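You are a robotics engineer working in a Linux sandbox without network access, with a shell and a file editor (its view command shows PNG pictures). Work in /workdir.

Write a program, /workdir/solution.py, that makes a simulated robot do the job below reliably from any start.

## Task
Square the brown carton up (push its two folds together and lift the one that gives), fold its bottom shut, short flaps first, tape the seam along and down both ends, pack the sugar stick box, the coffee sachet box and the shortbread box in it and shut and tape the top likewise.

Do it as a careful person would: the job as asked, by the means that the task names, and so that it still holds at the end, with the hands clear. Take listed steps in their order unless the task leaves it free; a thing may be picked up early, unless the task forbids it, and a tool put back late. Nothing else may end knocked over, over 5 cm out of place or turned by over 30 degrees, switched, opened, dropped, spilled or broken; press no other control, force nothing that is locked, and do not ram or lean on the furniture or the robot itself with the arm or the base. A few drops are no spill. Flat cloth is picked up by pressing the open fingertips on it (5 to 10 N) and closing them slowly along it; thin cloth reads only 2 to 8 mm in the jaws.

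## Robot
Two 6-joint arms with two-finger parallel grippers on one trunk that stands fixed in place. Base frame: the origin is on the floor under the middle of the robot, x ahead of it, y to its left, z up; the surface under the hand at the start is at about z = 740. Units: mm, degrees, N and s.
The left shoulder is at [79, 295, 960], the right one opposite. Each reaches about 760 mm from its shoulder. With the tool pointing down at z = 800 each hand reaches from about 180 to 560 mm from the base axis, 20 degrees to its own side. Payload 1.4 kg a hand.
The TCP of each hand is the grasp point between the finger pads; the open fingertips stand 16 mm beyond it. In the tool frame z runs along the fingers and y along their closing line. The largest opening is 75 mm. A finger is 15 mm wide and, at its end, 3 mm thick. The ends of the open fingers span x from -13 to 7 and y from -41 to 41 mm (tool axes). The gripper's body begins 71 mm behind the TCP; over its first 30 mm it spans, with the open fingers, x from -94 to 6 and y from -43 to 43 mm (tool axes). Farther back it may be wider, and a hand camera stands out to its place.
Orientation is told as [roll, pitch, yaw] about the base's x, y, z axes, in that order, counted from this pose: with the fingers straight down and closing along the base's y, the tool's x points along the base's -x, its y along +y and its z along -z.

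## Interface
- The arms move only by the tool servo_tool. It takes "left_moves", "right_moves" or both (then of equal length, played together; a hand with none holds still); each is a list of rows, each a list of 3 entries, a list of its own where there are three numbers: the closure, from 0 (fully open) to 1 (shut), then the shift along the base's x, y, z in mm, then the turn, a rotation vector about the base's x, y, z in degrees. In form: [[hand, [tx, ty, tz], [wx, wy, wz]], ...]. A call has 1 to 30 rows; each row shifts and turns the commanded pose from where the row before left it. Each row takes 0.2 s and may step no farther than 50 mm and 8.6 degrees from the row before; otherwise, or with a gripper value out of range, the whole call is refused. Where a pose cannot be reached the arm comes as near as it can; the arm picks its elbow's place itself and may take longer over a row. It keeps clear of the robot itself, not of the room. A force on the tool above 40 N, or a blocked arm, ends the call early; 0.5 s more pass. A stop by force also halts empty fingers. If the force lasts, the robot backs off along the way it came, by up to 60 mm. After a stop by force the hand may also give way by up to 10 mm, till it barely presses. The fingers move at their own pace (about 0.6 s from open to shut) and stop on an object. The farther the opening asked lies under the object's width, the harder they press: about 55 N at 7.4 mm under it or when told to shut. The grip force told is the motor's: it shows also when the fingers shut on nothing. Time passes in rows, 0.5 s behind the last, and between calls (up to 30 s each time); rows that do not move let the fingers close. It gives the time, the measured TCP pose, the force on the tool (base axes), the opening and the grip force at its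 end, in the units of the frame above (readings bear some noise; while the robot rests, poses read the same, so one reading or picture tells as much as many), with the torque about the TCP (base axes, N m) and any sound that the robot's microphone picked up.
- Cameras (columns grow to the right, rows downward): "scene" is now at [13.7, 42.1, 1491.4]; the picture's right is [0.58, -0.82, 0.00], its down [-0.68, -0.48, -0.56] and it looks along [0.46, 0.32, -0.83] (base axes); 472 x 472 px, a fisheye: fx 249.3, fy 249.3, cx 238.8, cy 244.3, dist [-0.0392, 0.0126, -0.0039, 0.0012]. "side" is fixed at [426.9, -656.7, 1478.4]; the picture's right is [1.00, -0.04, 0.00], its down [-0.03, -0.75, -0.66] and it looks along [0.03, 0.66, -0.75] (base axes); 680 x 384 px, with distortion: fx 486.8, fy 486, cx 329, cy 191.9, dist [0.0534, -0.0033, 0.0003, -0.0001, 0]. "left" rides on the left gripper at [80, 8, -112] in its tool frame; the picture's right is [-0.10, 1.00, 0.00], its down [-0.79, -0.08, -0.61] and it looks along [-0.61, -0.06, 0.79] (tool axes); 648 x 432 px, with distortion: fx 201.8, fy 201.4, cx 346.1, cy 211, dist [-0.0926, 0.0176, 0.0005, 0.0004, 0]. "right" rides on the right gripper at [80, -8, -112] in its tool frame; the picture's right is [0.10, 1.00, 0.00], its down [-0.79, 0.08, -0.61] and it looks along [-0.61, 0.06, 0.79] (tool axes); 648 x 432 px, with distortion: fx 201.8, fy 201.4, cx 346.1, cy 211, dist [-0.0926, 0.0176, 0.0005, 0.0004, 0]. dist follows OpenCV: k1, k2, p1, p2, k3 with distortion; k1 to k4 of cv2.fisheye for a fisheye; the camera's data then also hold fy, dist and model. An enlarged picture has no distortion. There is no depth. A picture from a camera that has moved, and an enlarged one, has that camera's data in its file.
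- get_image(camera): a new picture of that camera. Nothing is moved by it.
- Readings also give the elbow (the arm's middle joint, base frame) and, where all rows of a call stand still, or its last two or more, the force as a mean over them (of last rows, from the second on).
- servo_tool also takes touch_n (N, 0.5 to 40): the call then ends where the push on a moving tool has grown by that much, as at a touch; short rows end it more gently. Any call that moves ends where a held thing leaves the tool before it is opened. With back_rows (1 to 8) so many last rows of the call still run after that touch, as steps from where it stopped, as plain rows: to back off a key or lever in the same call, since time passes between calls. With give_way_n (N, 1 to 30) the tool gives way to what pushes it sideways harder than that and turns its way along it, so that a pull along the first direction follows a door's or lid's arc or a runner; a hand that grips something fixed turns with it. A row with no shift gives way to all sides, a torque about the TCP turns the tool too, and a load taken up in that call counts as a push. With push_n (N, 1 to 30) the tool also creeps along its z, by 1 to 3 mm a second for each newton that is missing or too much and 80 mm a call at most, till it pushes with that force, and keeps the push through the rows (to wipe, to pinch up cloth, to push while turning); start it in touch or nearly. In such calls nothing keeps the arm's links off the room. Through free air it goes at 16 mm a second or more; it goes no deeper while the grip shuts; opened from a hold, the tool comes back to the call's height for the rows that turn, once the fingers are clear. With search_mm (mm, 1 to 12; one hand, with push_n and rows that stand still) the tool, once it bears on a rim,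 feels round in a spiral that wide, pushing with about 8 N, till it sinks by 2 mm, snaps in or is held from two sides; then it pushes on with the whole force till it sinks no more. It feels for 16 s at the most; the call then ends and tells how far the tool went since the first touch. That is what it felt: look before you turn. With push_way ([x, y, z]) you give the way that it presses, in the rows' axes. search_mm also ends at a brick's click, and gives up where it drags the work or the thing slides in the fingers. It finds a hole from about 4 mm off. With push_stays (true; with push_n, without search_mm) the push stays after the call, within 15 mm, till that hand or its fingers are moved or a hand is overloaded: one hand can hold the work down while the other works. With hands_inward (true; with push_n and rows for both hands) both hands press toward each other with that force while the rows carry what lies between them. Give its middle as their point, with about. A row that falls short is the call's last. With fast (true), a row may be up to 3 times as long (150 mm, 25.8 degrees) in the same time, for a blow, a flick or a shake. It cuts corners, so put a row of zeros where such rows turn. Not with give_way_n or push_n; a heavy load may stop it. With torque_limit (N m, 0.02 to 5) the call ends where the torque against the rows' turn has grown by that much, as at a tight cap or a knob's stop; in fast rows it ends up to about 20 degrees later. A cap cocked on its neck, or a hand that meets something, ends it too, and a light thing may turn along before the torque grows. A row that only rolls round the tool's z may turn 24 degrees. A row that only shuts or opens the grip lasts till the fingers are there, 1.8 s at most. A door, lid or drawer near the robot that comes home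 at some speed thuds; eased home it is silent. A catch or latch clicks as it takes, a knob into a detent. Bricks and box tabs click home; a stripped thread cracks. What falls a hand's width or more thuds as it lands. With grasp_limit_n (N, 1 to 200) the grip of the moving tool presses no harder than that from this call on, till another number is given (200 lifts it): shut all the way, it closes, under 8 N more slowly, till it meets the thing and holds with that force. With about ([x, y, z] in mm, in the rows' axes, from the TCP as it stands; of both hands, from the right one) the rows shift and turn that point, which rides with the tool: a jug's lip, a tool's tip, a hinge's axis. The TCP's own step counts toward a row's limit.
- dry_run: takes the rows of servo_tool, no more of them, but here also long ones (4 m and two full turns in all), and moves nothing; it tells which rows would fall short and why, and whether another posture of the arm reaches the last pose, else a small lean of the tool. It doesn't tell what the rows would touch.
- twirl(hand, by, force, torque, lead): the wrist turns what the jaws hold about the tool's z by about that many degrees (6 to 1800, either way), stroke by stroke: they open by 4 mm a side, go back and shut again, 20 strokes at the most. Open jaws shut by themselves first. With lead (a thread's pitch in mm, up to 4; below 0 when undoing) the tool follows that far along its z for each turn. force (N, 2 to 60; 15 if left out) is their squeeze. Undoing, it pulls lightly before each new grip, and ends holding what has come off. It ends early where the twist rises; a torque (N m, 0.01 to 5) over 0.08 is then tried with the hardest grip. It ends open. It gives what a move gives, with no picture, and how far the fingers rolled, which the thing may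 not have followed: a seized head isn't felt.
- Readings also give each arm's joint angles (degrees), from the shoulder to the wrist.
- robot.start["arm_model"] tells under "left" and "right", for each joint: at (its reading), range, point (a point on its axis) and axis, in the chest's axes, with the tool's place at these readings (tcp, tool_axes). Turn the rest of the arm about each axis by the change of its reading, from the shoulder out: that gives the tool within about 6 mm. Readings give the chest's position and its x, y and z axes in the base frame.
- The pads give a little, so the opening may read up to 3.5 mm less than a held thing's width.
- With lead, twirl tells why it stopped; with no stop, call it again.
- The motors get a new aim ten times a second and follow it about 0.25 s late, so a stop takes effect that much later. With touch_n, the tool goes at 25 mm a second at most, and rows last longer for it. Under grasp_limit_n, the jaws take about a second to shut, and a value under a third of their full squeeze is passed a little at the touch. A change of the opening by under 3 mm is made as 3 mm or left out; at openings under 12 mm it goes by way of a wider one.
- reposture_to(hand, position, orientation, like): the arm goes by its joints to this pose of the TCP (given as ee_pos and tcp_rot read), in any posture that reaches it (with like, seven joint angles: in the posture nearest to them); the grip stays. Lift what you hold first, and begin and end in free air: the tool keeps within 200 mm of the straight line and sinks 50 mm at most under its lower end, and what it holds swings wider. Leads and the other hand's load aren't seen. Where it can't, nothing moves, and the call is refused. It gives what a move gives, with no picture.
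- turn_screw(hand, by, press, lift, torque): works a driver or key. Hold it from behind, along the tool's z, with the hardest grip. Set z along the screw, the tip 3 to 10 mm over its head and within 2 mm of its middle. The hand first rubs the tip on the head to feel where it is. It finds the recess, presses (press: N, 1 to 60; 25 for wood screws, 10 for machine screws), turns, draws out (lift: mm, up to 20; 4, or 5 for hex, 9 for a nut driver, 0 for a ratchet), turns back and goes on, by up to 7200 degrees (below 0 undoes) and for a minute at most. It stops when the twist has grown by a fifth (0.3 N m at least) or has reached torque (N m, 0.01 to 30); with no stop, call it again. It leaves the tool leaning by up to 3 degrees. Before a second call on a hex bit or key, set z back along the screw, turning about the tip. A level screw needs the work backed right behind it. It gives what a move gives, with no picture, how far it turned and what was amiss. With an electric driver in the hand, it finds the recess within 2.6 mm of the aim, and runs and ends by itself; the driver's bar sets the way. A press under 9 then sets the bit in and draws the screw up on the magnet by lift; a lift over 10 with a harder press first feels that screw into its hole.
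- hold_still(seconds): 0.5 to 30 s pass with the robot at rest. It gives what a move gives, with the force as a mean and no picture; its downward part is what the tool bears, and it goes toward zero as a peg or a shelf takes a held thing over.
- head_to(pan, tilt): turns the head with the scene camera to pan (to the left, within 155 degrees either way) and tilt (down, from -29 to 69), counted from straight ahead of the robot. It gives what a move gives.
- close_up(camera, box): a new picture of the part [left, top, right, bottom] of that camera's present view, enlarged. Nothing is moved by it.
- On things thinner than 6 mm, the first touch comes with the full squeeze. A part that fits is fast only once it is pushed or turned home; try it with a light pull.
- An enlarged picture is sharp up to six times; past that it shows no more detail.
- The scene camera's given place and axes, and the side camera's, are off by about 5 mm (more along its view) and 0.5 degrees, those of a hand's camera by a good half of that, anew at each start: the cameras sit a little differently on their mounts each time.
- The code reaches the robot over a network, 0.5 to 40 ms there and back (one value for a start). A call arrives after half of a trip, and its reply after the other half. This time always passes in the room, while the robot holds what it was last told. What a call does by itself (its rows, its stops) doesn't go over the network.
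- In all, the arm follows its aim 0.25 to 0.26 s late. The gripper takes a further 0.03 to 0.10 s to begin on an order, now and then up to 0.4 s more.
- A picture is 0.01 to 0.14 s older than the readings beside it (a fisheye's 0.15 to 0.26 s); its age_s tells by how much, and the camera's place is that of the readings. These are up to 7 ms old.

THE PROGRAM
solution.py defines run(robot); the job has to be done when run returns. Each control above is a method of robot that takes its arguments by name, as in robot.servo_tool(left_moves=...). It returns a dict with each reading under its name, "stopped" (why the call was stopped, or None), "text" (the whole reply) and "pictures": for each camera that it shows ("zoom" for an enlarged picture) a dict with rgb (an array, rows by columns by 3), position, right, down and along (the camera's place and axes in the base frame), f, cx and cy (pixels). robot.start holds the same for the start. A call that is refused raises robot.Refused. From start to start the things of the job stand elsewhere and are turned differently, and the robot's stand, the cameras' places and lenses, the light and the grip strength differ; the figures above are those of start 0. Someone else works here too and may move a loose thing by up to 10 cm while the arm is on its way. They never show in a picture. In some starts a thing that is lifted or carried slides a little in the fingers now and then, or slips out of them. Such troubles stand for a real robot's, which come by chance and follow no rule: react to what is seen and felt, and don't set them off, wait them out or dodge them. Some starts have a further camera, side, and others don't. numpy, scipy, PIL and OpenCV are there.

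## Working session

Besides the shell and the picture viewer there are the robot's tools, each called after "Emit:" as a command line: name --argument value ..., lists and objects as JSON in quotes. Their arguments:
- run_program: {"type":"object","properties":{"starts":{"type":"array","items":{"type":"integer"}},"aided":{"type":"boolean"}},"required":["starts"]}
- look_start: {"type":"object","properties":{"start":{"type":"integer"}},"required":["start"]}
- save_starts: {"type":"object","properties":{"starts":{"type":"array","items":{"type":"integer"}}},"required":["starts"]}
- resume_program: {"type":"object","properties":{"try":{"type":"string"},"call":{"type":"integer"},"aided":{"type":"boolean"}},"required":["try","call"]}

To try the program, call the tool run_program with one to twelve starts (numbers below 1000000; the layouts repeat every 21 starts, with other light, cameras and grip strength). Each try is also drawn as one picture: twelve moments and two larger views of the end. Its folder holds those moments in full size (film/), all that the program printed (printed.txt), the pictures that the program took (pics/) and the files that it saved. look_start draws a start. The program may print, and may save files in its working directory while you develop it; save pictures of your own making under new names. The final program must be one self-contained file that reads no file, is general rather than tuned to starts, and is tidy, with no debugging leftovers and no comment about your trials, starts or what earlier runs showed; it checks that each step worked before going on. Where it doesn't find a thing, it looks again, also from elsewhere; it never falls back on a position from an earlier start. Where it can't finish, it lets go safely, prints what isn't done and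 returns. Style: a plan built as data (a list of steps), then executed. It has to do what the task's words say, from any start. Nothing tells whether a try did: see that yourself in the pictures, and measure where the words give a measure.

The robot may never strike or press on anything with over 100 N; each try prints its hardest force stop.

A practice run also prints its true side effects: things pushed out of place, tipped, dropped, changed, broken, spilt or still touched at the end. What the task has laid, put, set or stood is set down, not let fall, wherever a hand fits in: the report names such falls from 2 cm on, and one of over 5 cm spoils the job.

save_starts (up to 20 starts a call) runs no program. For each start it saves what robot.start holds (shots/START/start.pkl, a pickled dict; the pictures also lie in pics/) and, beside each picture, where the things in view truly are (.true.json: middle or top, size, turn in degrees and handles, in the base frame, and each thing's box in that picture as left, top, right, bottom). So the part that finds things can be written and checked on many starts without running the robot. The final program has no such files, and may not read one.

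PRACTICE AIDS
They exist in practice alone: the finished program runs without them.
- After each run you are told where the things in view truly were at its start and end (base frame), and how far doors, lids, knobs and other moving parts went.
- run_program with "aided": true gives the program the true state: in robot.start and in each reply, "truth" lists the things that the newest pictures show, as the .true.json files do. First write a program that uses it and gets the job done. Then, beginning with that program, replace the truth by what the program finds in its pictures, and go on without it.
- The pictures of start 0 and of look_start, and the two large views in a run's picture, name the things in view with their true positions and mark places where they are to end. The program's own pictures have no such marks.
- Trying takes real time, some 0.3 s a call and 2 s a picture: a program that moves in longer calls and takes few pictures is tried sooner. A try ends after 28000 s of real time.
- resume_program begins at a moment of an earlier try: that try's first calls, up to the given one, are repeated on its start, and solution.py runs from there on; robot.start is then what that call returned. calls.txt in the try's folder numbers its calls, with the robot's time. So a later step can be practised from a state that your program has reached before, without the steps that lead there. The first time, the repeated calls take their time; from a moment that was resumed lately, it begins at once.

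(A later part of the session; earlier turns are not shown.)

```bash
cd /workdir; sed -n 520,800p src/e_job.py
```

```text
                return
            carton = self.approach(self.see_carton, lambda carton: fingers(carton, 40))
            place = self.squaring_place()
            beyond = carton.between(place, 2)
            self.together([fingers(carton, 8), fingers(carton, 0, 8)], step=9)
            self.together([fingers(carton.between(place, k), 0, 8, beyond) for k in np.linspace(0, 1, 6)], step=10)
            self.together([fingers(place, 0, 8), fingers(place), fingers(place, 40)], step=12)
            self.carton = place
        raise Trouble('the carton does not come to its place')

    def square_up(self):
        """Push the two folds together, lift the one that gives, and crease the tube well past square."""
        left, right = self.left, self.right

        def hands(carton):
            """Where the left fold is to be pushed to, the finger that stops it there, and the one by the right fold."""
            a, away = carton.a, np.cross(Z, carton.a)
            reach = LENGTH / 2 + WIDTH / 2 * cos_sin(carton.corner)[0]
            stop = carton.at(-reach - 14) * [1, 1, 0] + TABLE * Z
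            upright = pointing(-Z, -away)
            leaning = left.eased(touching(stop - 3 * a, -Z, rot(away, -32) @ upright), TIP, 14).R
            return stop, touching(stop - 3 * a, -Z, leaning), touching(stop + (2 * reach + 36) * a, -Z, rot(away, -4) @ upright)

        def waiting(carton):
            _, backing, lifter = hands(carton)
            return {left: backing.shifted(35 * Z), right: lifter.shifted(35 * Z)}

        carton = self.approach(self.see_carton, waiting)
        a, away = carton.a, np.cross(Z, carton.a)
        stop, backing, lifter = hands(carton)
        R = lifter.R
        self.move({left: [backing.shifted(8 * Z), backing.pushing(-4 * Z), backing.pushing(-14 * Z)],
                   right: [lifter.shifted(8 * Z), lifter.pushing(-3 * Z)]}, step=8)
        backing = replace(backing, p=self.body.measured(left).p)
        lifter = lifter.shifted((self.body.measured(right).p - lifter.p) * Z)
        self.go(right, lifter.shifted(1.5 * Z), lifter.shifted(1.5 * Z - 31 * a).pushing(-4 * a), step=7)
        lifter = replace(lifter, p=self.body.measured(right).p * [1, 1, 0] + lifter.p * Z)
        spot = np.array([0, 5, 4.0])
        hinge = lifter.p + R @ spot - (WIDTH + 7) * a - 8.5 * Z
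        for force, lift in ((12, 10), (18, 15), (23, 19), (26, 23), (26, 33)):
            self.move({left: [backing.pushing(0.7 * force * a - 14 * Z)] * 3,
                       right: [lifter.shifted(lift * Z).pushing(-force * a, spot)] * 3}, step=10)

        def fold(angle):
            c, s = cos_sin(angle)
            return hinge + WIDTH * (a * c + Z * s)

        def squeeze(angle):
            return np.interp(angle, (15, 30, 45, 60, 90), (21, 14, 9, 5.5, 2.5))

        def raising(angle):
            axes = rot(a, np.interp(angle, (30, 90), (0, 26))) @ R
            return placed(fold(angle) + 2 * Z, axes, spot).pushing(unit(stop - fold(angle)) * squeeze(angle), spot)

        def raise_fold(angles):
            self.move({left: [backing.pushing(0.7 * squeeze(angle) * a - min(14, 4 + squeeze(angle)) * Z) for angle in angles],
                       right: [raising(angle) for angle in angles]}, step=12)

        def creasing(angle, share, down, side):
            axes = rot(a, 26 + 6 * share) @ rot(away, -41 * share + max(0, angle - 90) / 4) @ R
            contact = spot + share * np.array([0, 1, -6])
            place = fold(angle) + BOARD * cos_sin(angle)[1] * a + 2 * Z
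            return placed(place, axes, contact).pushing(-side * cos_sin(angle)[1] * a - down * Z, contact)

        raise_fold(range(15, 46, 3))
        if (self.body.measured(right).p - right.pose.p) @ a > 16:
            self.go(right, *[placed(fold(angle) + 25 * a, R, spot) for angle in (45, 30, 15, 5)], step=12)
            raise Trouble('the fold did not give')
        raise_fold(range(50, 91, 5))
        self.go(right, *[creasing(90, k, 2 + 6 * k * k, 2.5) for k in np.linspace(.1, 1, 10)], step=10)
        self.go(left, backing.shifted(10 * Z - 12 * a), backing.shifted(100 * Z - 60 * a), step=15)
        self.carton = replace(carton, corner=135.0).standing_at(stop + (LENGTH / 2 - 60) * a)
        self.park(left)
        self.go(right, *[creasing(angle, 1, 8, 2.5) for angle in np.linspace(90, 140, 10)], step=10)
        self.body.wait(20)
        self.go(right, *[creasing(angle, 1, 3.5, 1) for angle in np.linspace(140, 95, 8)], step=10)
        self.go(right, right.pose.relaxed().shifted(40 * a + 50 * Z), step=12)
        self.carton = replace(carton, corner=92.0).standing_at(stop + LENGTH / 2 * a)
        self.park(right)
        if not 72 < self.see_carton().corner < 112:
            raise Trouble('the carton does not stay square')

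    def shift_carton(self, spot, destination):
        """Carry the carton between two fingertips, which squeeze its ends on either side of a spot."""
        def squeezing(point, yaw, force=0.0, gap=0.0):
            poses = {}
            for arm, R in ((self.left, tilted(-70, 50, 30)), (self.right, tilted(*lookup(yaw, [(-80, 60, 45), (-47, 64, 57), (-33, 74, 57)]), 72))):
                inward = -arm.sign * toward(yaw)
                wall = point - (LENGTH / 2 + BOARD + gap) * inward
                poses[arm] = touching(wall, inward, arm.eased(placed(wall, R), TIP).R).pushing(force * (inward + Z / 15))
            return poses

        carton = self.approach(self.see_carton, lambda carton: squeezing(spot(carton), carton.yaw, 0, 40))
        goal = destination(carton)
        start, end, away = spot(carton), spot(goal), np.cross(Z, goal.a)
        # share of the way, and how far above and short of the straight line
        stages = [(0, 20, 0), (1, 20, 0)] if carton.tip == goal.tip else [(0, 53, -5), (.3, 73, 3), (1, 62, 35), (1, 47, 25)]
        self.together([squeezing(start, carton.yaw, 0, 4), squeezing(start, carton.yaw, 10)], step=8)
        self.together([squeezing(start + (end - start) * share + above * Z - short * away, carton.between(goal, share).yaw, 10)
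                       for share, above, short in stages + [(1, -3, 0)]], step=6)
        self.together([squeezing(end, goal.yaw), squeezing(end + 10 * Z, goal.yaw, 0, 40)], step=8)
        self.carton = goal
        self.park()

    def lay_down(self):
        """Lay the taped carton with its open end toward the robot. Squeezed off its middle, it swings over as it is lifted."""
        place = self.place('lying')
        for _ in range(3):
            carton = self.see_carton()
            if carton.near(place, 40, 10) if carton.tip else not carton.flaps['back']:
                return
            self.shift_carton(lambda carton: carton.at(0, 50, 15) if carton.tip else carton.at(0, -50, -15),
                              lambda carton: (carton.tumbled()[0] if carton.flaps['back'] else carton).between(place, 1))
        raise Trouble('the carton does not come to lie in its place')

    def bring_back(self):
        """Return a carton that has been knocked aside to where it is taped."""
        place = self.place('taping')
        for _ in range(3):
            if self.see_carton().near(place, 30, 8):
                return
            self.shift_carton(lambda carton: carton.at(t=10), lambda carton: carton.between(place, 1))
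        raise Trouble('the carton does not come to its place')

    def hook_flap(self):
        """Raise the lying carton's upper flap on one finger until the jaws can shut on it; gives the carton then."""
        left, hooked = self.left, 20.0 if self.carton.floored else 35.0

        def tipped(carton, by):
            """The carton tipped about its far edge, and drawn a little nearer."""
            c, s = cos_sin(by)
            shift = np.cross(Z, carton.a) * (carton.foot * (1 - c) + (WIDTH / 2 + BOARD) * s - by / 2)
            return replace(carton, tip=90 - by).standing_at(carton.centre + shift)

        def under(carton, by):
            R = by_handle(tipped(carton, hooked)).R
            return Pose(by_handle(tipped(carton, by)).p + np.interp(by, (0, hooked), (-12, JAWS / 2 - 4)) * R[:, 1], R, OPEN)

        carton = self.approach(self.see_carton, lambda carton: {left: under(carton, 0).backed(70)})
        self.go(left, under(carton, 0).backed(65), *[under(carton, by) for by in np.linspace(0, hooked, 5)], step=14)
        pose = by_handle(tipped(carton, hooked))
        self.shut_on_flap(left, *[pose.shifted((1 - k) * (JAWS / 2 - 4) * pose.R[:, 1]).gripping(k) for k in np.linspace(.15, 1, 7)])
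        return tipped(carton, hooked)

    def take_handle(self):
        """Take the back flap. That of a lying carton is come at from a little above, which keeps the hand off the robot's shelf."""
        carton = self.approach(self.see_carton, lambda carton: {self.left: by_handle(carton, -carton.tip / 9).backed(75).gripping(OPEN)})
        self.take_flap(self.left, by_handle(carton))
        return carton

    def stand_up(self):
        """Take the lying carton by its upper flap and stand it with that end up."""
        left, pose = self.left, by_handle(self.see_carton())
        start = self.take_handle() if min(left.margin(pose), left.margin(pose.backed(75))) > 7 else self.hook_flap()
        end = start.between(self.place('packing' if start.floored else 'folding'), 1)
        path = [by_handle(start.between(end, k)).shifted(22 * min(1, 4 * k) * Z).pushing(1.2 * Z) for k in np.linspace(0, 1, 9)[1:]]
        self.go(left, *path, step=20, turn=4)
        self.go(left, by_handle(end), step=8)
        self.leave_flap(left)
        self.carton = end
        self.park()
        if self.see_carton().tip:
            raise Trouble('the carton does not stand')

    def within_reach(self, gun):
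        """The gun, turned a little about its grip if the right hand needs that; the shutting jaws turn it so."""
        most = np.clip(wrapped(heading(gun_grasp(gun, DOWN).p - self.right.base) - heading(gun.axes[:, 0])), -15, 15)
        return face_up(gun, min(np.linspace(0, most, 4), key=lambda turn:
                                min(self.right.closest(gun_grasp(face_up(gun, turn), FROM_BEHIND))[1], 22) + abs(turn) / 5))

    def carrying(self, gun, goal):
        """The hold by which the right hand gets the gun nearest to a goal in one go, and the places on its way; None if it cannot take it."""
        right, others, options = self.right, self.others(gun), []
        start, end = np.array(place_of(self.within_reach(gun))), np.array(place_of(goal))
        need, turn = min(gun_room(face_up(gun), others), gun_room(goal, others), 8) - 6, wrapped(end[2] - start[2])
        for hold, haste, turn in product(GUN_HOLDS, (1, 3), (turn, turn - np.copysign(360, turn))):
            way, places, strain = np.r_[(end - start)[:2], turn], [], 0.0
            for share in np.minimum(np.outer(np.linspace(0, 1, 13), (haste, haste, 1)), 1):
                place = on_table(*(start + share * way), GUN_SIZE)
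                q, miss = right.closest(gun_grasp(place, hold))
                if miss > 16 or gun_room(place, others) < need or right.gaps([q], HALF, others).min() < -5:
                    break
                places, strain = places + [place], max(strain, miss)
                if len(places) > 2:
                    options.append((abs((1 - share) * way) @ (.3, .3, 1) + strain + abs(turn) / 100, hold, places))
        return min(options, key=lambda option: option[0])[1:] if options else None

    def carry_gun(self, see, goal):
        right = self.right

        def plan(gun):
            hold_and_places = self.carrying(gun, goal)
            if hold_and_places is None:
                raise Trouble('the tape gun cannot be taken where it is')
            return hold_and_places

        def waiting(gun):
            hold, places = plan(gun)
            return {right: right.eased(gun_grasp(places[0], hold).backed(80).gripping(OPEN), spare=3)}

        hold, places = plan(self.approach(see, waiting))
        self.take_gun(places[0], hold)
        self.go(right, *[right.bearing(gun_grasp(spot, hold).shifted(15 * Z)) for spot in places[::2] + places[-1:]], turn=5)
        self.leave_gun(places[-1])

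    def drag_gun(self, gun, ways):
        """Draw the top of the gun's roll by a fingertip, the first of some ways that is clear: that tows the gun, or tips it off its edge."""
        right, top = self.right, (gun.centre + gun.axes @ GUN_ROLL) * [1, 1, 2] - TABLE * Z
        way = max(ways, key=lambda way: min(gun_room(replace(gun, centre=gun.centre + 70 * way), self.others(gun)), 10))
        self.travel(right, dragging(right, top + 60 * Z))
        top = top + self.settle(right, dragging(right, top + 30 * Z)) * [1, 1, 0]
        self.go(right, dragging(right, top + 8 * Z), dragging(right, top, -6 * Z), dragging(right, top + 90 * way, 4 * way - 6 * Z),
                dragging(right, top + 90 * way + 60 * Z), step=10)

    def turn_gun_over(self, gun):
        """Lift the gun loosely by the end of its handle, so that it hangs; swing its nose out, and lay it down on its other side."""
        right, end, yaw = self.right, gun.centre + gun.axes @ (GUN_HANDLE - 40 * X), heading(-gun.axes[:, 0])

        def holding(short, above, tilt):
            return Pose(end - short * toward(yaw) + above * Z, tilted(yaw, tilt)).pushing(GUN_WEIGHT * min(above / 250, 1) * Z)

        self.travel(right, holding(0, 0, 18).backed(80).gripping(OPEN))
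        self.go(right, holding(0, 0, 18).gripping(OPEN), holding(0, 0, 18), grasp_limit_n=20)
        self.go(right, holding(20, 140, 25), holding(50, 280, 35), step=12, turn=4)
        self.go(right, *[holding(50, 280, tilt) for tilt in (35, 35, 35, 80)], turn=4, grasp_limit_n=200)
        self.go(right, *[holding(*stage) for stage in ((100, 220, 76), (160, 175, 68), (208, 115, 58), (236, 55, 51), (245, 0, 47))], step=12, turn=4)
        self.go(right, *[right.pose.gripping(.2)] * 2, right.pose.gripping(.2).shifted(80 * Z))

    def move_gun(self, place):
        """Bring the gun to a place, unless it is there. One that has fallen is first got away from the carton, within reach and face up."""
        stand, fallen = self.gun_stand(), self.gun is None
        for _ in range(10):
            gun = self.see_gun()
            screened = fallen and np.linalg.norm((gun.centre + gun.axes @ GUN_ROLL - self.carton.centre)[:2]) < 250
            face, toward_stand = round(gun.axes[2, 2]), heading(stand.centre - gun.centre)
            goals = (self.within_reach(place), place) if face > 0 else [replace(stand, axes=rot(Z, 185))]
            if face == 0:
                self.drag_gun(gun, [-gun.axes[:, 2], gun.axes[:, 2]])
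            elif any(close_to(gun_grasp(face_up(gun), DOWN), gun_grasp(goal, DOWN), 22, 12) for goal in goals):
                if face > 0:
                    return
                self.turn_gun_over(gun)
            elif not screened and self.carrying(gun, goals[0]):
                self.carry_gun(self.see_gun if face > 0 else lambda: gun, goals[0])
            else:
                self.drag_gun(gun, [toward(toward_stand + aside) for aside in (0, 30, -30, 60, -60)])
            self.park()
            self.gun = self.gun if face > 0 else None
        raise Trouble('the tape gun does not come to its place')

    def take_gun(self, gun, hold):
        right, pose = self.right, gun_grasp(gun, hold)
        self.go(right, pose.backed(70).gripping(OPEN), pose.gripping(OPEN))
        self.go(right, pose.gripping(HALF), pose, grasp_limit_n=200)
        if not 17 < self.body.opening(right) < 28:
            raise Trouble('the right hand has not got the gun')
        right.load = np.c_[in_hand(GUN_BALLS[:, :3], hold), GUN_BALLS[:, 3]]
        right.weight, right.mass_centre, self.gun = GUN_WEIGHT, in_hand(GUN_MASS, hold), None
        self.gun_hold = hold

    def leave_gun(self, place):
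        right, pose = self.right, gun_grasp(place, self.gun_hold)
        self.go(right, right.bearing(pose.shifted(15 * Z)), pose.shifted(Z), step=15)
        self.go(right, *[pose.gripping(.2)] * 2, right.eased(pose.gripping(.2).shifted(80 * Z)))
        right.unload()
        self.gun = place

    def gun_stand(self):
        x, y, yaw = self.spot('gun')
        return on_table(max(x, self.room.front + 145), y, yaw, GUN_SIZE)

    def lay_gun_aside(self):
        """Move the gun to the right if it lies where the carton is to be squared up."""
        place, gun = self.squaring_place(), self.see_gun()
        space = on_table(place.x, place.y, place.yaw, (500, 290, 100))
        while space.distance(np.concatenate(gun_outline(gun.centre, gun.axes))).min() <= 0:
            gun = replace(gun, centre=gun.centre + 30 * place.a)
        self.move_gun(gun)

    def lay_gun_ready(self):
        self.move_gun(self.gun_stand())
```

```bash
cd /workdir; sed -n 800,1100p src/e_job.py; cat src/f_run.py
```

```text
        self.move_gun(self.gun_stand())

    def put_gun_back(self):
        self.move_gun(self.gun_home)

    def spread_long_flaps(self):
        """Bend the long flaps a little outward, as one that leans in bars the short ones."""
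        left, right = self.left, self.right
        carton = self.bring_to_fold()
        self.go(right, by_right_flap(carton).pushing(-6 * Z))
        for side in ('back', 'front'):
            grasp = partial(by_handle, carton, side=side)
            if self.idle(left):
                self.travel(left, grasp().backed(75).gripping(OPEN))
                self.take_flap(left, grasp())
            self.bend(left, grasp, 0, -20)
            self.body.wait(5)
            self.bend(left, grasp, -20, -4)
            self.leave_flap(left)
        self.leave_flap(right)
        self.park()

    def bring_to_fold(self):
        """Draw the carton to its place by the back flap, and take the right flap as well."""
        left, right = self.left, self.right
        self.carton = replace(self.take_handle().between(self.place('folding'), 1), corner=90.0)
        self.go(left, by_handle(self.carton), step=10, turn=3)
        self.settle(left, by_handle(self.carton))
        carton = self.carton = replace(self.see_carton(), corner=90.0)
        if carton.tip or not carton.near(self.place('folding'), 35, 10):
            raise Trouble('the carton does not come to its place')
        self.go(left, by_handle(carton, -4))
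        self.travel(right, by_right_flap(carton).backed(75).gripping(OPEN))
        self.take_flap(right, by_right_flap(carton))
        return carton

    def fold_left_flap(self):
        """Bend the left flap in so far that it stays shut, while the right hand holds the carton by the right one."""
        left, right = self.left, self.right
        carton = self.bring_to_fold()
        self.bend(right, lambda angle: by_right_flap(carton, angle), 0, 22)
        carton.flaps = dict(carton.flaps, right=22.0)
        self.leave_flap(left)
        self.travel(left, on_left_flap(carton, 0, 0, 35))
        carton.flaps['left'] = 146.0
        self.push_flap(left, partial(on_left_flap, carton), 0, 146)
        self.body.wait(15)
        self.go(left, *[on_left_flap(carton, angle, 0, 4) for angle in np.linspace(146, 80, 5)],
                on_left_flap(carton, 60, 0, 30), on_left_flap(carton, 30, 0, 50), step=12)
        carton.flaps['left'] = 86.0
        self.travel(left, by_long_flap(carton, 'front').backed(75).gripping(OPEN))
        if not self.eyes.shows_folded(carton):
            carton.flaps['left'] = 0.0
            raise Trouble('the flap does not stay down')

    def fold_right_flap(self):
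        """Hold the right flap down until the front flap has come over it."""
        left, right = self.left, self.right
        carton = self.see_carton() if self.idle(right) else self.carton
        if carton.flaps['front']:
            return
        self.travel(left, by_long_flap(carton, 'front').backed(75).gripping(OPEN))
        self.take_flap(left, by_long_flap(carton, 'front'))
        if not self.idle(right):
            self.bend(right, lambda angle: by_right_flap(carton, angle), 22, 10)
            self.leave_flap(right, 60)
        carton.flaps['right'] = 10.0
        self.travel(right, on_right_flap(carton, 10, 0, 28))
        carton.flaps['right'] = 98.0
        self.push_flap(right, partial(on_right_flap, carton), 10, 98)
        self.body.wait(8)
        self.bend(left, lambda angle: by_long_flap(carton, 'front', angle), 0, 32)
        self.go(right, on_right_flap(carton, 90, 0, 4), right.eased(on_right_flap(carton, 90).shifted(85 * Z), TIP), step=15)
        carton.flaps['right'] = 86.0
        self.crease('front', 32)

    def press_front_flap(self, brace):
        right, carton = self.right, self.carton
        carton.flaps['front'] = 37.0
        self.travel(right, on_front_flap(carton, 36, 0, 30))
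        carton.flaps['front'] = 90.0
        self.push_flap(right, partial(on_front_flap, carton), 36, 90, brace)
        self.go(right, on_front_flap(carton, 90, 12), step=8)

    def fold_long_flaps(self):
        """Turn the carton for taping, press the front flap down with the right hand, and crease the back one."""
        left = self.left
        if self.carton.flaps['back']:
            return
        carton = self.approach(self.see_carton, lambda carton: {left: by_long_flap(carton, 'back').backed(75).gripping(OPEN)})
        self.take_flap(left, by_long_flap(carton, 'back'))
        self.carton = carton.between(self.place('taping'), 1)
        self.go(left, by_long_flap(self.carton, 'back'), step=10, turn=2)
        self.press_front_flap(BRACE)
        self.crease('back', 0)

    def hold_flaps_shut(self):
        """Press the back flap down beside the front one, and level the left hand on both by feeling each."""
        left, right, carton = self.left, self.right, self.see_carton()
        carton.flaps['back'] = 37.0
        if self.idle(right):
            self.press_front_flap(0)
        self.travel(left, on_back_flap(carton, 36, 0, 22))
        carton.flaps['back'] = 90.0
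        shift = self.push_flap(left, partial(on_back_flap, carton), 36, 90, 0) * [1, 1, 0]

        def fingertips(pitch):
            self.go(left, left.firmly(over_both_flaps(carton, pitch).shifted(shift), -22 * Z), turn=4)
            hand = self.body.measured(left)
            return [(hand.p + hand.R @ (TIP + side * 26 * Y) - carton.on_top())[2] for side in (1, -1)]

        far, near = fingertips(-9)[0], fingertips(7)[1]
        print('   tips', round(far, 1), round(near, 1))  #D
        if max(far, near) > 25 or abs(far - near) > 12:
            raise Trouble('the long flaps do not shut')
        fingertips(far - near - 1.3)
        self.go(right, on_front_flap(carton, 80, 0, 20), on_front_flap(carton, 60, 0, 40), step=25)

    def roller(self, u, above, lean, force=0 * Z, across=0.0):
        """The right hand's pose that has the gun's roller at a place by the carton's top."""
        across = across - lookup(lean, WRIST_GIVE)[0] + SIDESTEPS[self.strokes % 3]
        (spot, hold), point = self.gun_in_hand, self.carton.on_top(u, across, above) + self.offset + self.trim
        poses = [placed(point, hanging(-self.carton.a, lean + more) @ hold, spot) for more in range(0, 14, 2)]
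        pose = next((pose for pose in poses if self.right.margin(pose) > 8), poses[-1])
        return self.right.bearing(pose).pushing(force, spot)

    def draw(self, *stages, step=8):
        """Lead the roller through stages. Where it strays, trim the aim; where it bears on the carton, note the surface."""
        self.go(self.right, *[self.roller(*stage) for stage in stages], step=step)
        hand, pose = self.body.measured(self.right), self.right.pose
        error = pose.p - self.trim - hand.p + (pose.R - hand.R) @ self.gun_in_hand[0]
        if np.linalg.norm(error) > 35:
            raise Trouble('the tape gun is held back')
        push = unit(stages[-1][3]) if np.any(stages[-1][3:4]) else 0 * Z
        self.offset = self.offset - push * (error @ push)
        self.trim = self.trim + 0.8 * (error - push * (error @ push))
        return np.linalg.norm(error)

    def bring_roller(self, *stages):
        """Draw through the air, until the roller is really at the last stage."""
        for _ in range(4):
            if self.draw(*stages) < 3.5:
                return
            stages = stages[-1:]

    def gun_way(self):
        """Poses that swing the gun round and upright low over the table, and then raise it by the carton's right end."""
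        stand, load, end = self.gun_stand(), self.right.load, self.roller(190, 35, 0)
        start, yaw, poses = gun_grasp(stand, FROM_AHEAD).p, heading(stand.axes[:, 0]), []
        for swung in np.linspace(0, 1, 7):
            R = rot(Z, yaw + swung * (self.carton.yaw + 270 - yaw)) @ rot(Y, 90 * swung ** 1.6) @ FROM_AHEAD
            x, y, _ = start + swung ** 3 * (end.p - start)
            poses.append(Pose(np.array([x, y, TABLE + 32 + (load[:, 3] - load[:, :3] @ R[2]).max()]), R))
        return poses + [end]

    def lift_gun(self):
        """Take the gun, and find how it sits in the fingers by setting its roller on the top, off the seam."""
        right = self.right
        gun = self.approach(self.see_gun, lambda gun: {right: gun_grasp(gun, FROM_AHEAD).backed(80).gripping(OPEN)})
        self.take_gun(gun, FROM_AHEAD)
        self.gun_in_hand = in_hand(GUN_ROLLER, FROM_AHEAD), FROM_AHEAD
        self.offset = self.trim = 0 * Z
        self.travel(right, *self.gun_way())
        self.go(right, self.roller(85, 35, 12, across=-48))
        self.go(right, self.roller(85, 25, 12, across=-48), self.roller(85, 2, 12, -2 * Z, -48), step=7)
        self.body.wait(1)
        hand, (spot, hold) = self.body.measured(right), self.gun_in_hand
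        seen = self.eyes.roller(hand, hand.p + hand.R @ spot, hand.R @ hold.T, self.see_carton().on_top(above=ROLLER_RADIUS)[2])
        if seen is None:
            raise Trouble('the roller is not to be seen on the carton')
        point, axes = seen
        if np.linalg.norm(point - hand.p - hand.R @ spot) > 42:
            raise Trouble('the gun has slid in the fingers')
        self.gun_in_hand = hand.R.T @ (point - hand.p), axes.T @ hand.R
        self.go(right, self.roller(90, 35, 12, across=-40), self.roller(170, 35, 0), self.roller(158, -50, -22))

    def tape_seam(self):
        """Draw tape up the right end, along the seam and down the left end."""
        left, carton, draw = self.left, self.carton, self.draw
        a, n, end = carton.a, carton.n, LENGTH / 2 + BOARD + ROLLER_RADIUS
        for side in SIDESTEPS:
            self.bring_roller((end + 14, -50, -22, 0 * Z, side))
            self.bring_roller((end + 10, -45, -22, 0 * Z, side))
            self.body.sounds = ''
            draw((end, -44, -22, 0 * Z, side), (end, -43, -22, -5 * a, side), step=5)
            draw((end, -30, -22, -6 * a, side), step=4)
            if 'rip' in self.body.sounds:
                break
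            draw((end + 14, -34, -22, 0 * Z, side))
        else:
            raise Trouble('the tape does not take')
        for height in (-56, -30, -10):
            draw((end, height, -22, -5.5 * a, side), step=4)
        self.go(self.right, self.roller(end, 8, -22, -5 * a, side), self.roller(end, 22, -22, -4 * a, side), step=5)
        self.bring_roller((100, 30, -10), (104, 24, 18))
        draw((104, 8, 18), (104, 8, 18), (104, 12, 18, -2 * Z), (104, 12, 18, -6 * Z), step=5)
        draw((114, 12, 18, -6 * Z), step=4)
        draw((82, 12, 18, -6 * Z), step=4)
        draw((52, 12, 20, -6 * Z), step=4)
        lifted = left.pose.relaxed().shifted(8 * Z)
        hold = placed(carton.on_top(-30, 68, 3), tilted(carton.yaw - 45, 52, -45))
        self.go(left, lifted, lifted, lifted.shifted(-35 * a), lifted.shifted(40 * n - 70 * a + 20 * Z).gripping(HALF),
                hold.shifted(70 * n - 60 * a + 35 * Z), hold.shifted(20 * n + 35 * Z), hold.shifted(15 * Z),
                left.firmly(hold, -22 * Z), step=25)
        self.see_carton()
        draw((-36, 12, 35, -6 * Z), step=4)
        draw((-100, 12, 46, -6 * Z), step=4)
        draw((-117, 12, 48, -6 * Z), step=4)
        self.bring_roller((-118, 18, 50), (-end - 14, 20, 52))
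        for side in SIDESTEPS:
            self.bring_roller((-end - 12, -12, 54, 0 * Z, side))
            self.body.sounds = ''
            draw((-end, -12, 54, 0 * Z, side), (-end, -12, 54, 5.2 * a, side))
            draw((-end, -32, 54, 5.2 * a, side), step=4)
            if 'rip' in self.body.sounds:
                break
            draw((-end - 12, -30, 54, 0 * Z, side))
        draw((-end, -52, 54, 5.2 * a, side), step=4)
        self.go(self.right, self.roller(-end, -50, 35, 3 * a, side), turn=3)
        draw((-end - 30, -50, 35))
        way_back = (-end - 30, -50, 35), (-end - 30, 35, 35), (-40, 35, 28), (80, 35, 14), (190, 35, 0)
        self.move({left: [hold.shifted(15 * Z), hold.shifted(70 * n - 60 * a + 35 * Z)],
                   self.right: [self.roller(*stage) for stage in way_back]}, step=28)

    def rest_gun(self):
        """Lay the gun on its stand, by the way it came if it is upright."""
        right, stand = self.right, self.gun_stand()
        if len(right.load):
            upright = abs(right.pose.R[2, 2]) < .5
            self.travel(right, *self.gun_way()[::-1] if upright else [gun_grasp(stand, self.gun_hold).shifted(32 * Z)])
            self.leave_gun(stand)

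    def clear_away(self):
        self.rest_gun()
        self.park(self.right, self.left)
        self.see_carton()
        self.lay_gun_ready()

    def check_tape(self):
        right, carton = self.right, self.see_carton()
        bare = self.eyes.bare_top(carton)
        self.travel(right, Pose(carton.on_top(235, -60, 70), tilted(carton.yaw + 90, 60, -30), OPEN))
        self.body.wait(.5)
        bare += self.eyes.bare_end(carton, right)
        self.park(right)
        self.strokes = self.strokes + 1 if bare else 0
        if bare:
            raise Trouble(f'{bare} mm of the seam are bare')
        self.carton.taped = True


# ---------------------------------------------------------------- the plan

@dataclass(eq=False)
class Step:
    """Something to do, and the steps that lead up to it again after trouble."""
    name: str
    action: Callable
    lead_up: list = field(default_factory=list)


def shutting(end):
    """The steps that fold and tape one end of the carton."""
    ready = Step('lay the tape gun ready', Job.lay_gun_ready)
    back = Step('bring the carton back into place', Job.bring_back)
    hold = Step(f'hold the {end} shut', Job.hold_flaps_shut, [back])
    lift = Step(f'take the tape gun to the {end}', Job.lift_gun, [ready, back, hold])
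    tape = Step(f'tape the {end}', Job.tape_seam, [ready, back, hold, lift])
    rest = Step(f'lay the tape gun beside the {end}', Job.clear_away)
    return [ready,
            Step(f'fold the left {end} flap', Job.fold_left_flap, [Step(f'spread the long {end} flaps', Job.spread_long_flaps)]),
            Step(f'fold the right {end} flap', Job.fold_right_flap),
            Step(f'fold the long {end} flaps', Job.fold_long_flaps),
            hold, lift, tape, rest,
            Step(f'see that the {end} is taped', Job.check_tape, [ready, back, hold, lift, tape, rest])]


CLEARING = [Step('set the goods ready', Job.tidy_goods), Step('lay the tape gun aside', Job.lay_gun_aside),
            Step('slide the carton into place', Job.slide_carton)]
TIPPING = Step('tip the carton over', Job.lay_down)
PLAN = [
    Step('look round', Job.survey),
    *[Step(f'calibrate the {side} hand', partial(Job.calibrate_hand, side=side)) for side in POSTURES],
    *CLEARING,
    Step('square the carton up', Job.square_up, CLEARING),
    Step('stand the carton bottom up', Job.stand_up),
    *shutting('bottom'),
    TIPPING,
    Step('stand the carton top up', Job.stand_up, [TIPPING]),
    *[Step(f'pack the {name}', partial(Job.pack, name=name)) for name in GOODS],
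    *shutting('top'),
    Step('put the tape gun back', Job.put_gun_back),
]
TRIES = 5


def run(robot):
    job, steps, troubles = Job(robot), list(PLAN), Counter()
    while steps:
        step = steps[0]
        try:
            step.action(job)
            del steps[0]
        except Trouble as trouble:
            print(f'Could not {step.name}: {trouble}.')
            job.let_go()
            troubles[step] += 1
            if troubles[step] == TRIES:
                print('Not done:', ', '.join(step.name for step in dict.fromkeys(steps)) + '.')
                return
            steps[:0] = step.lead_up
    print('The carton is packed and taped.')
```

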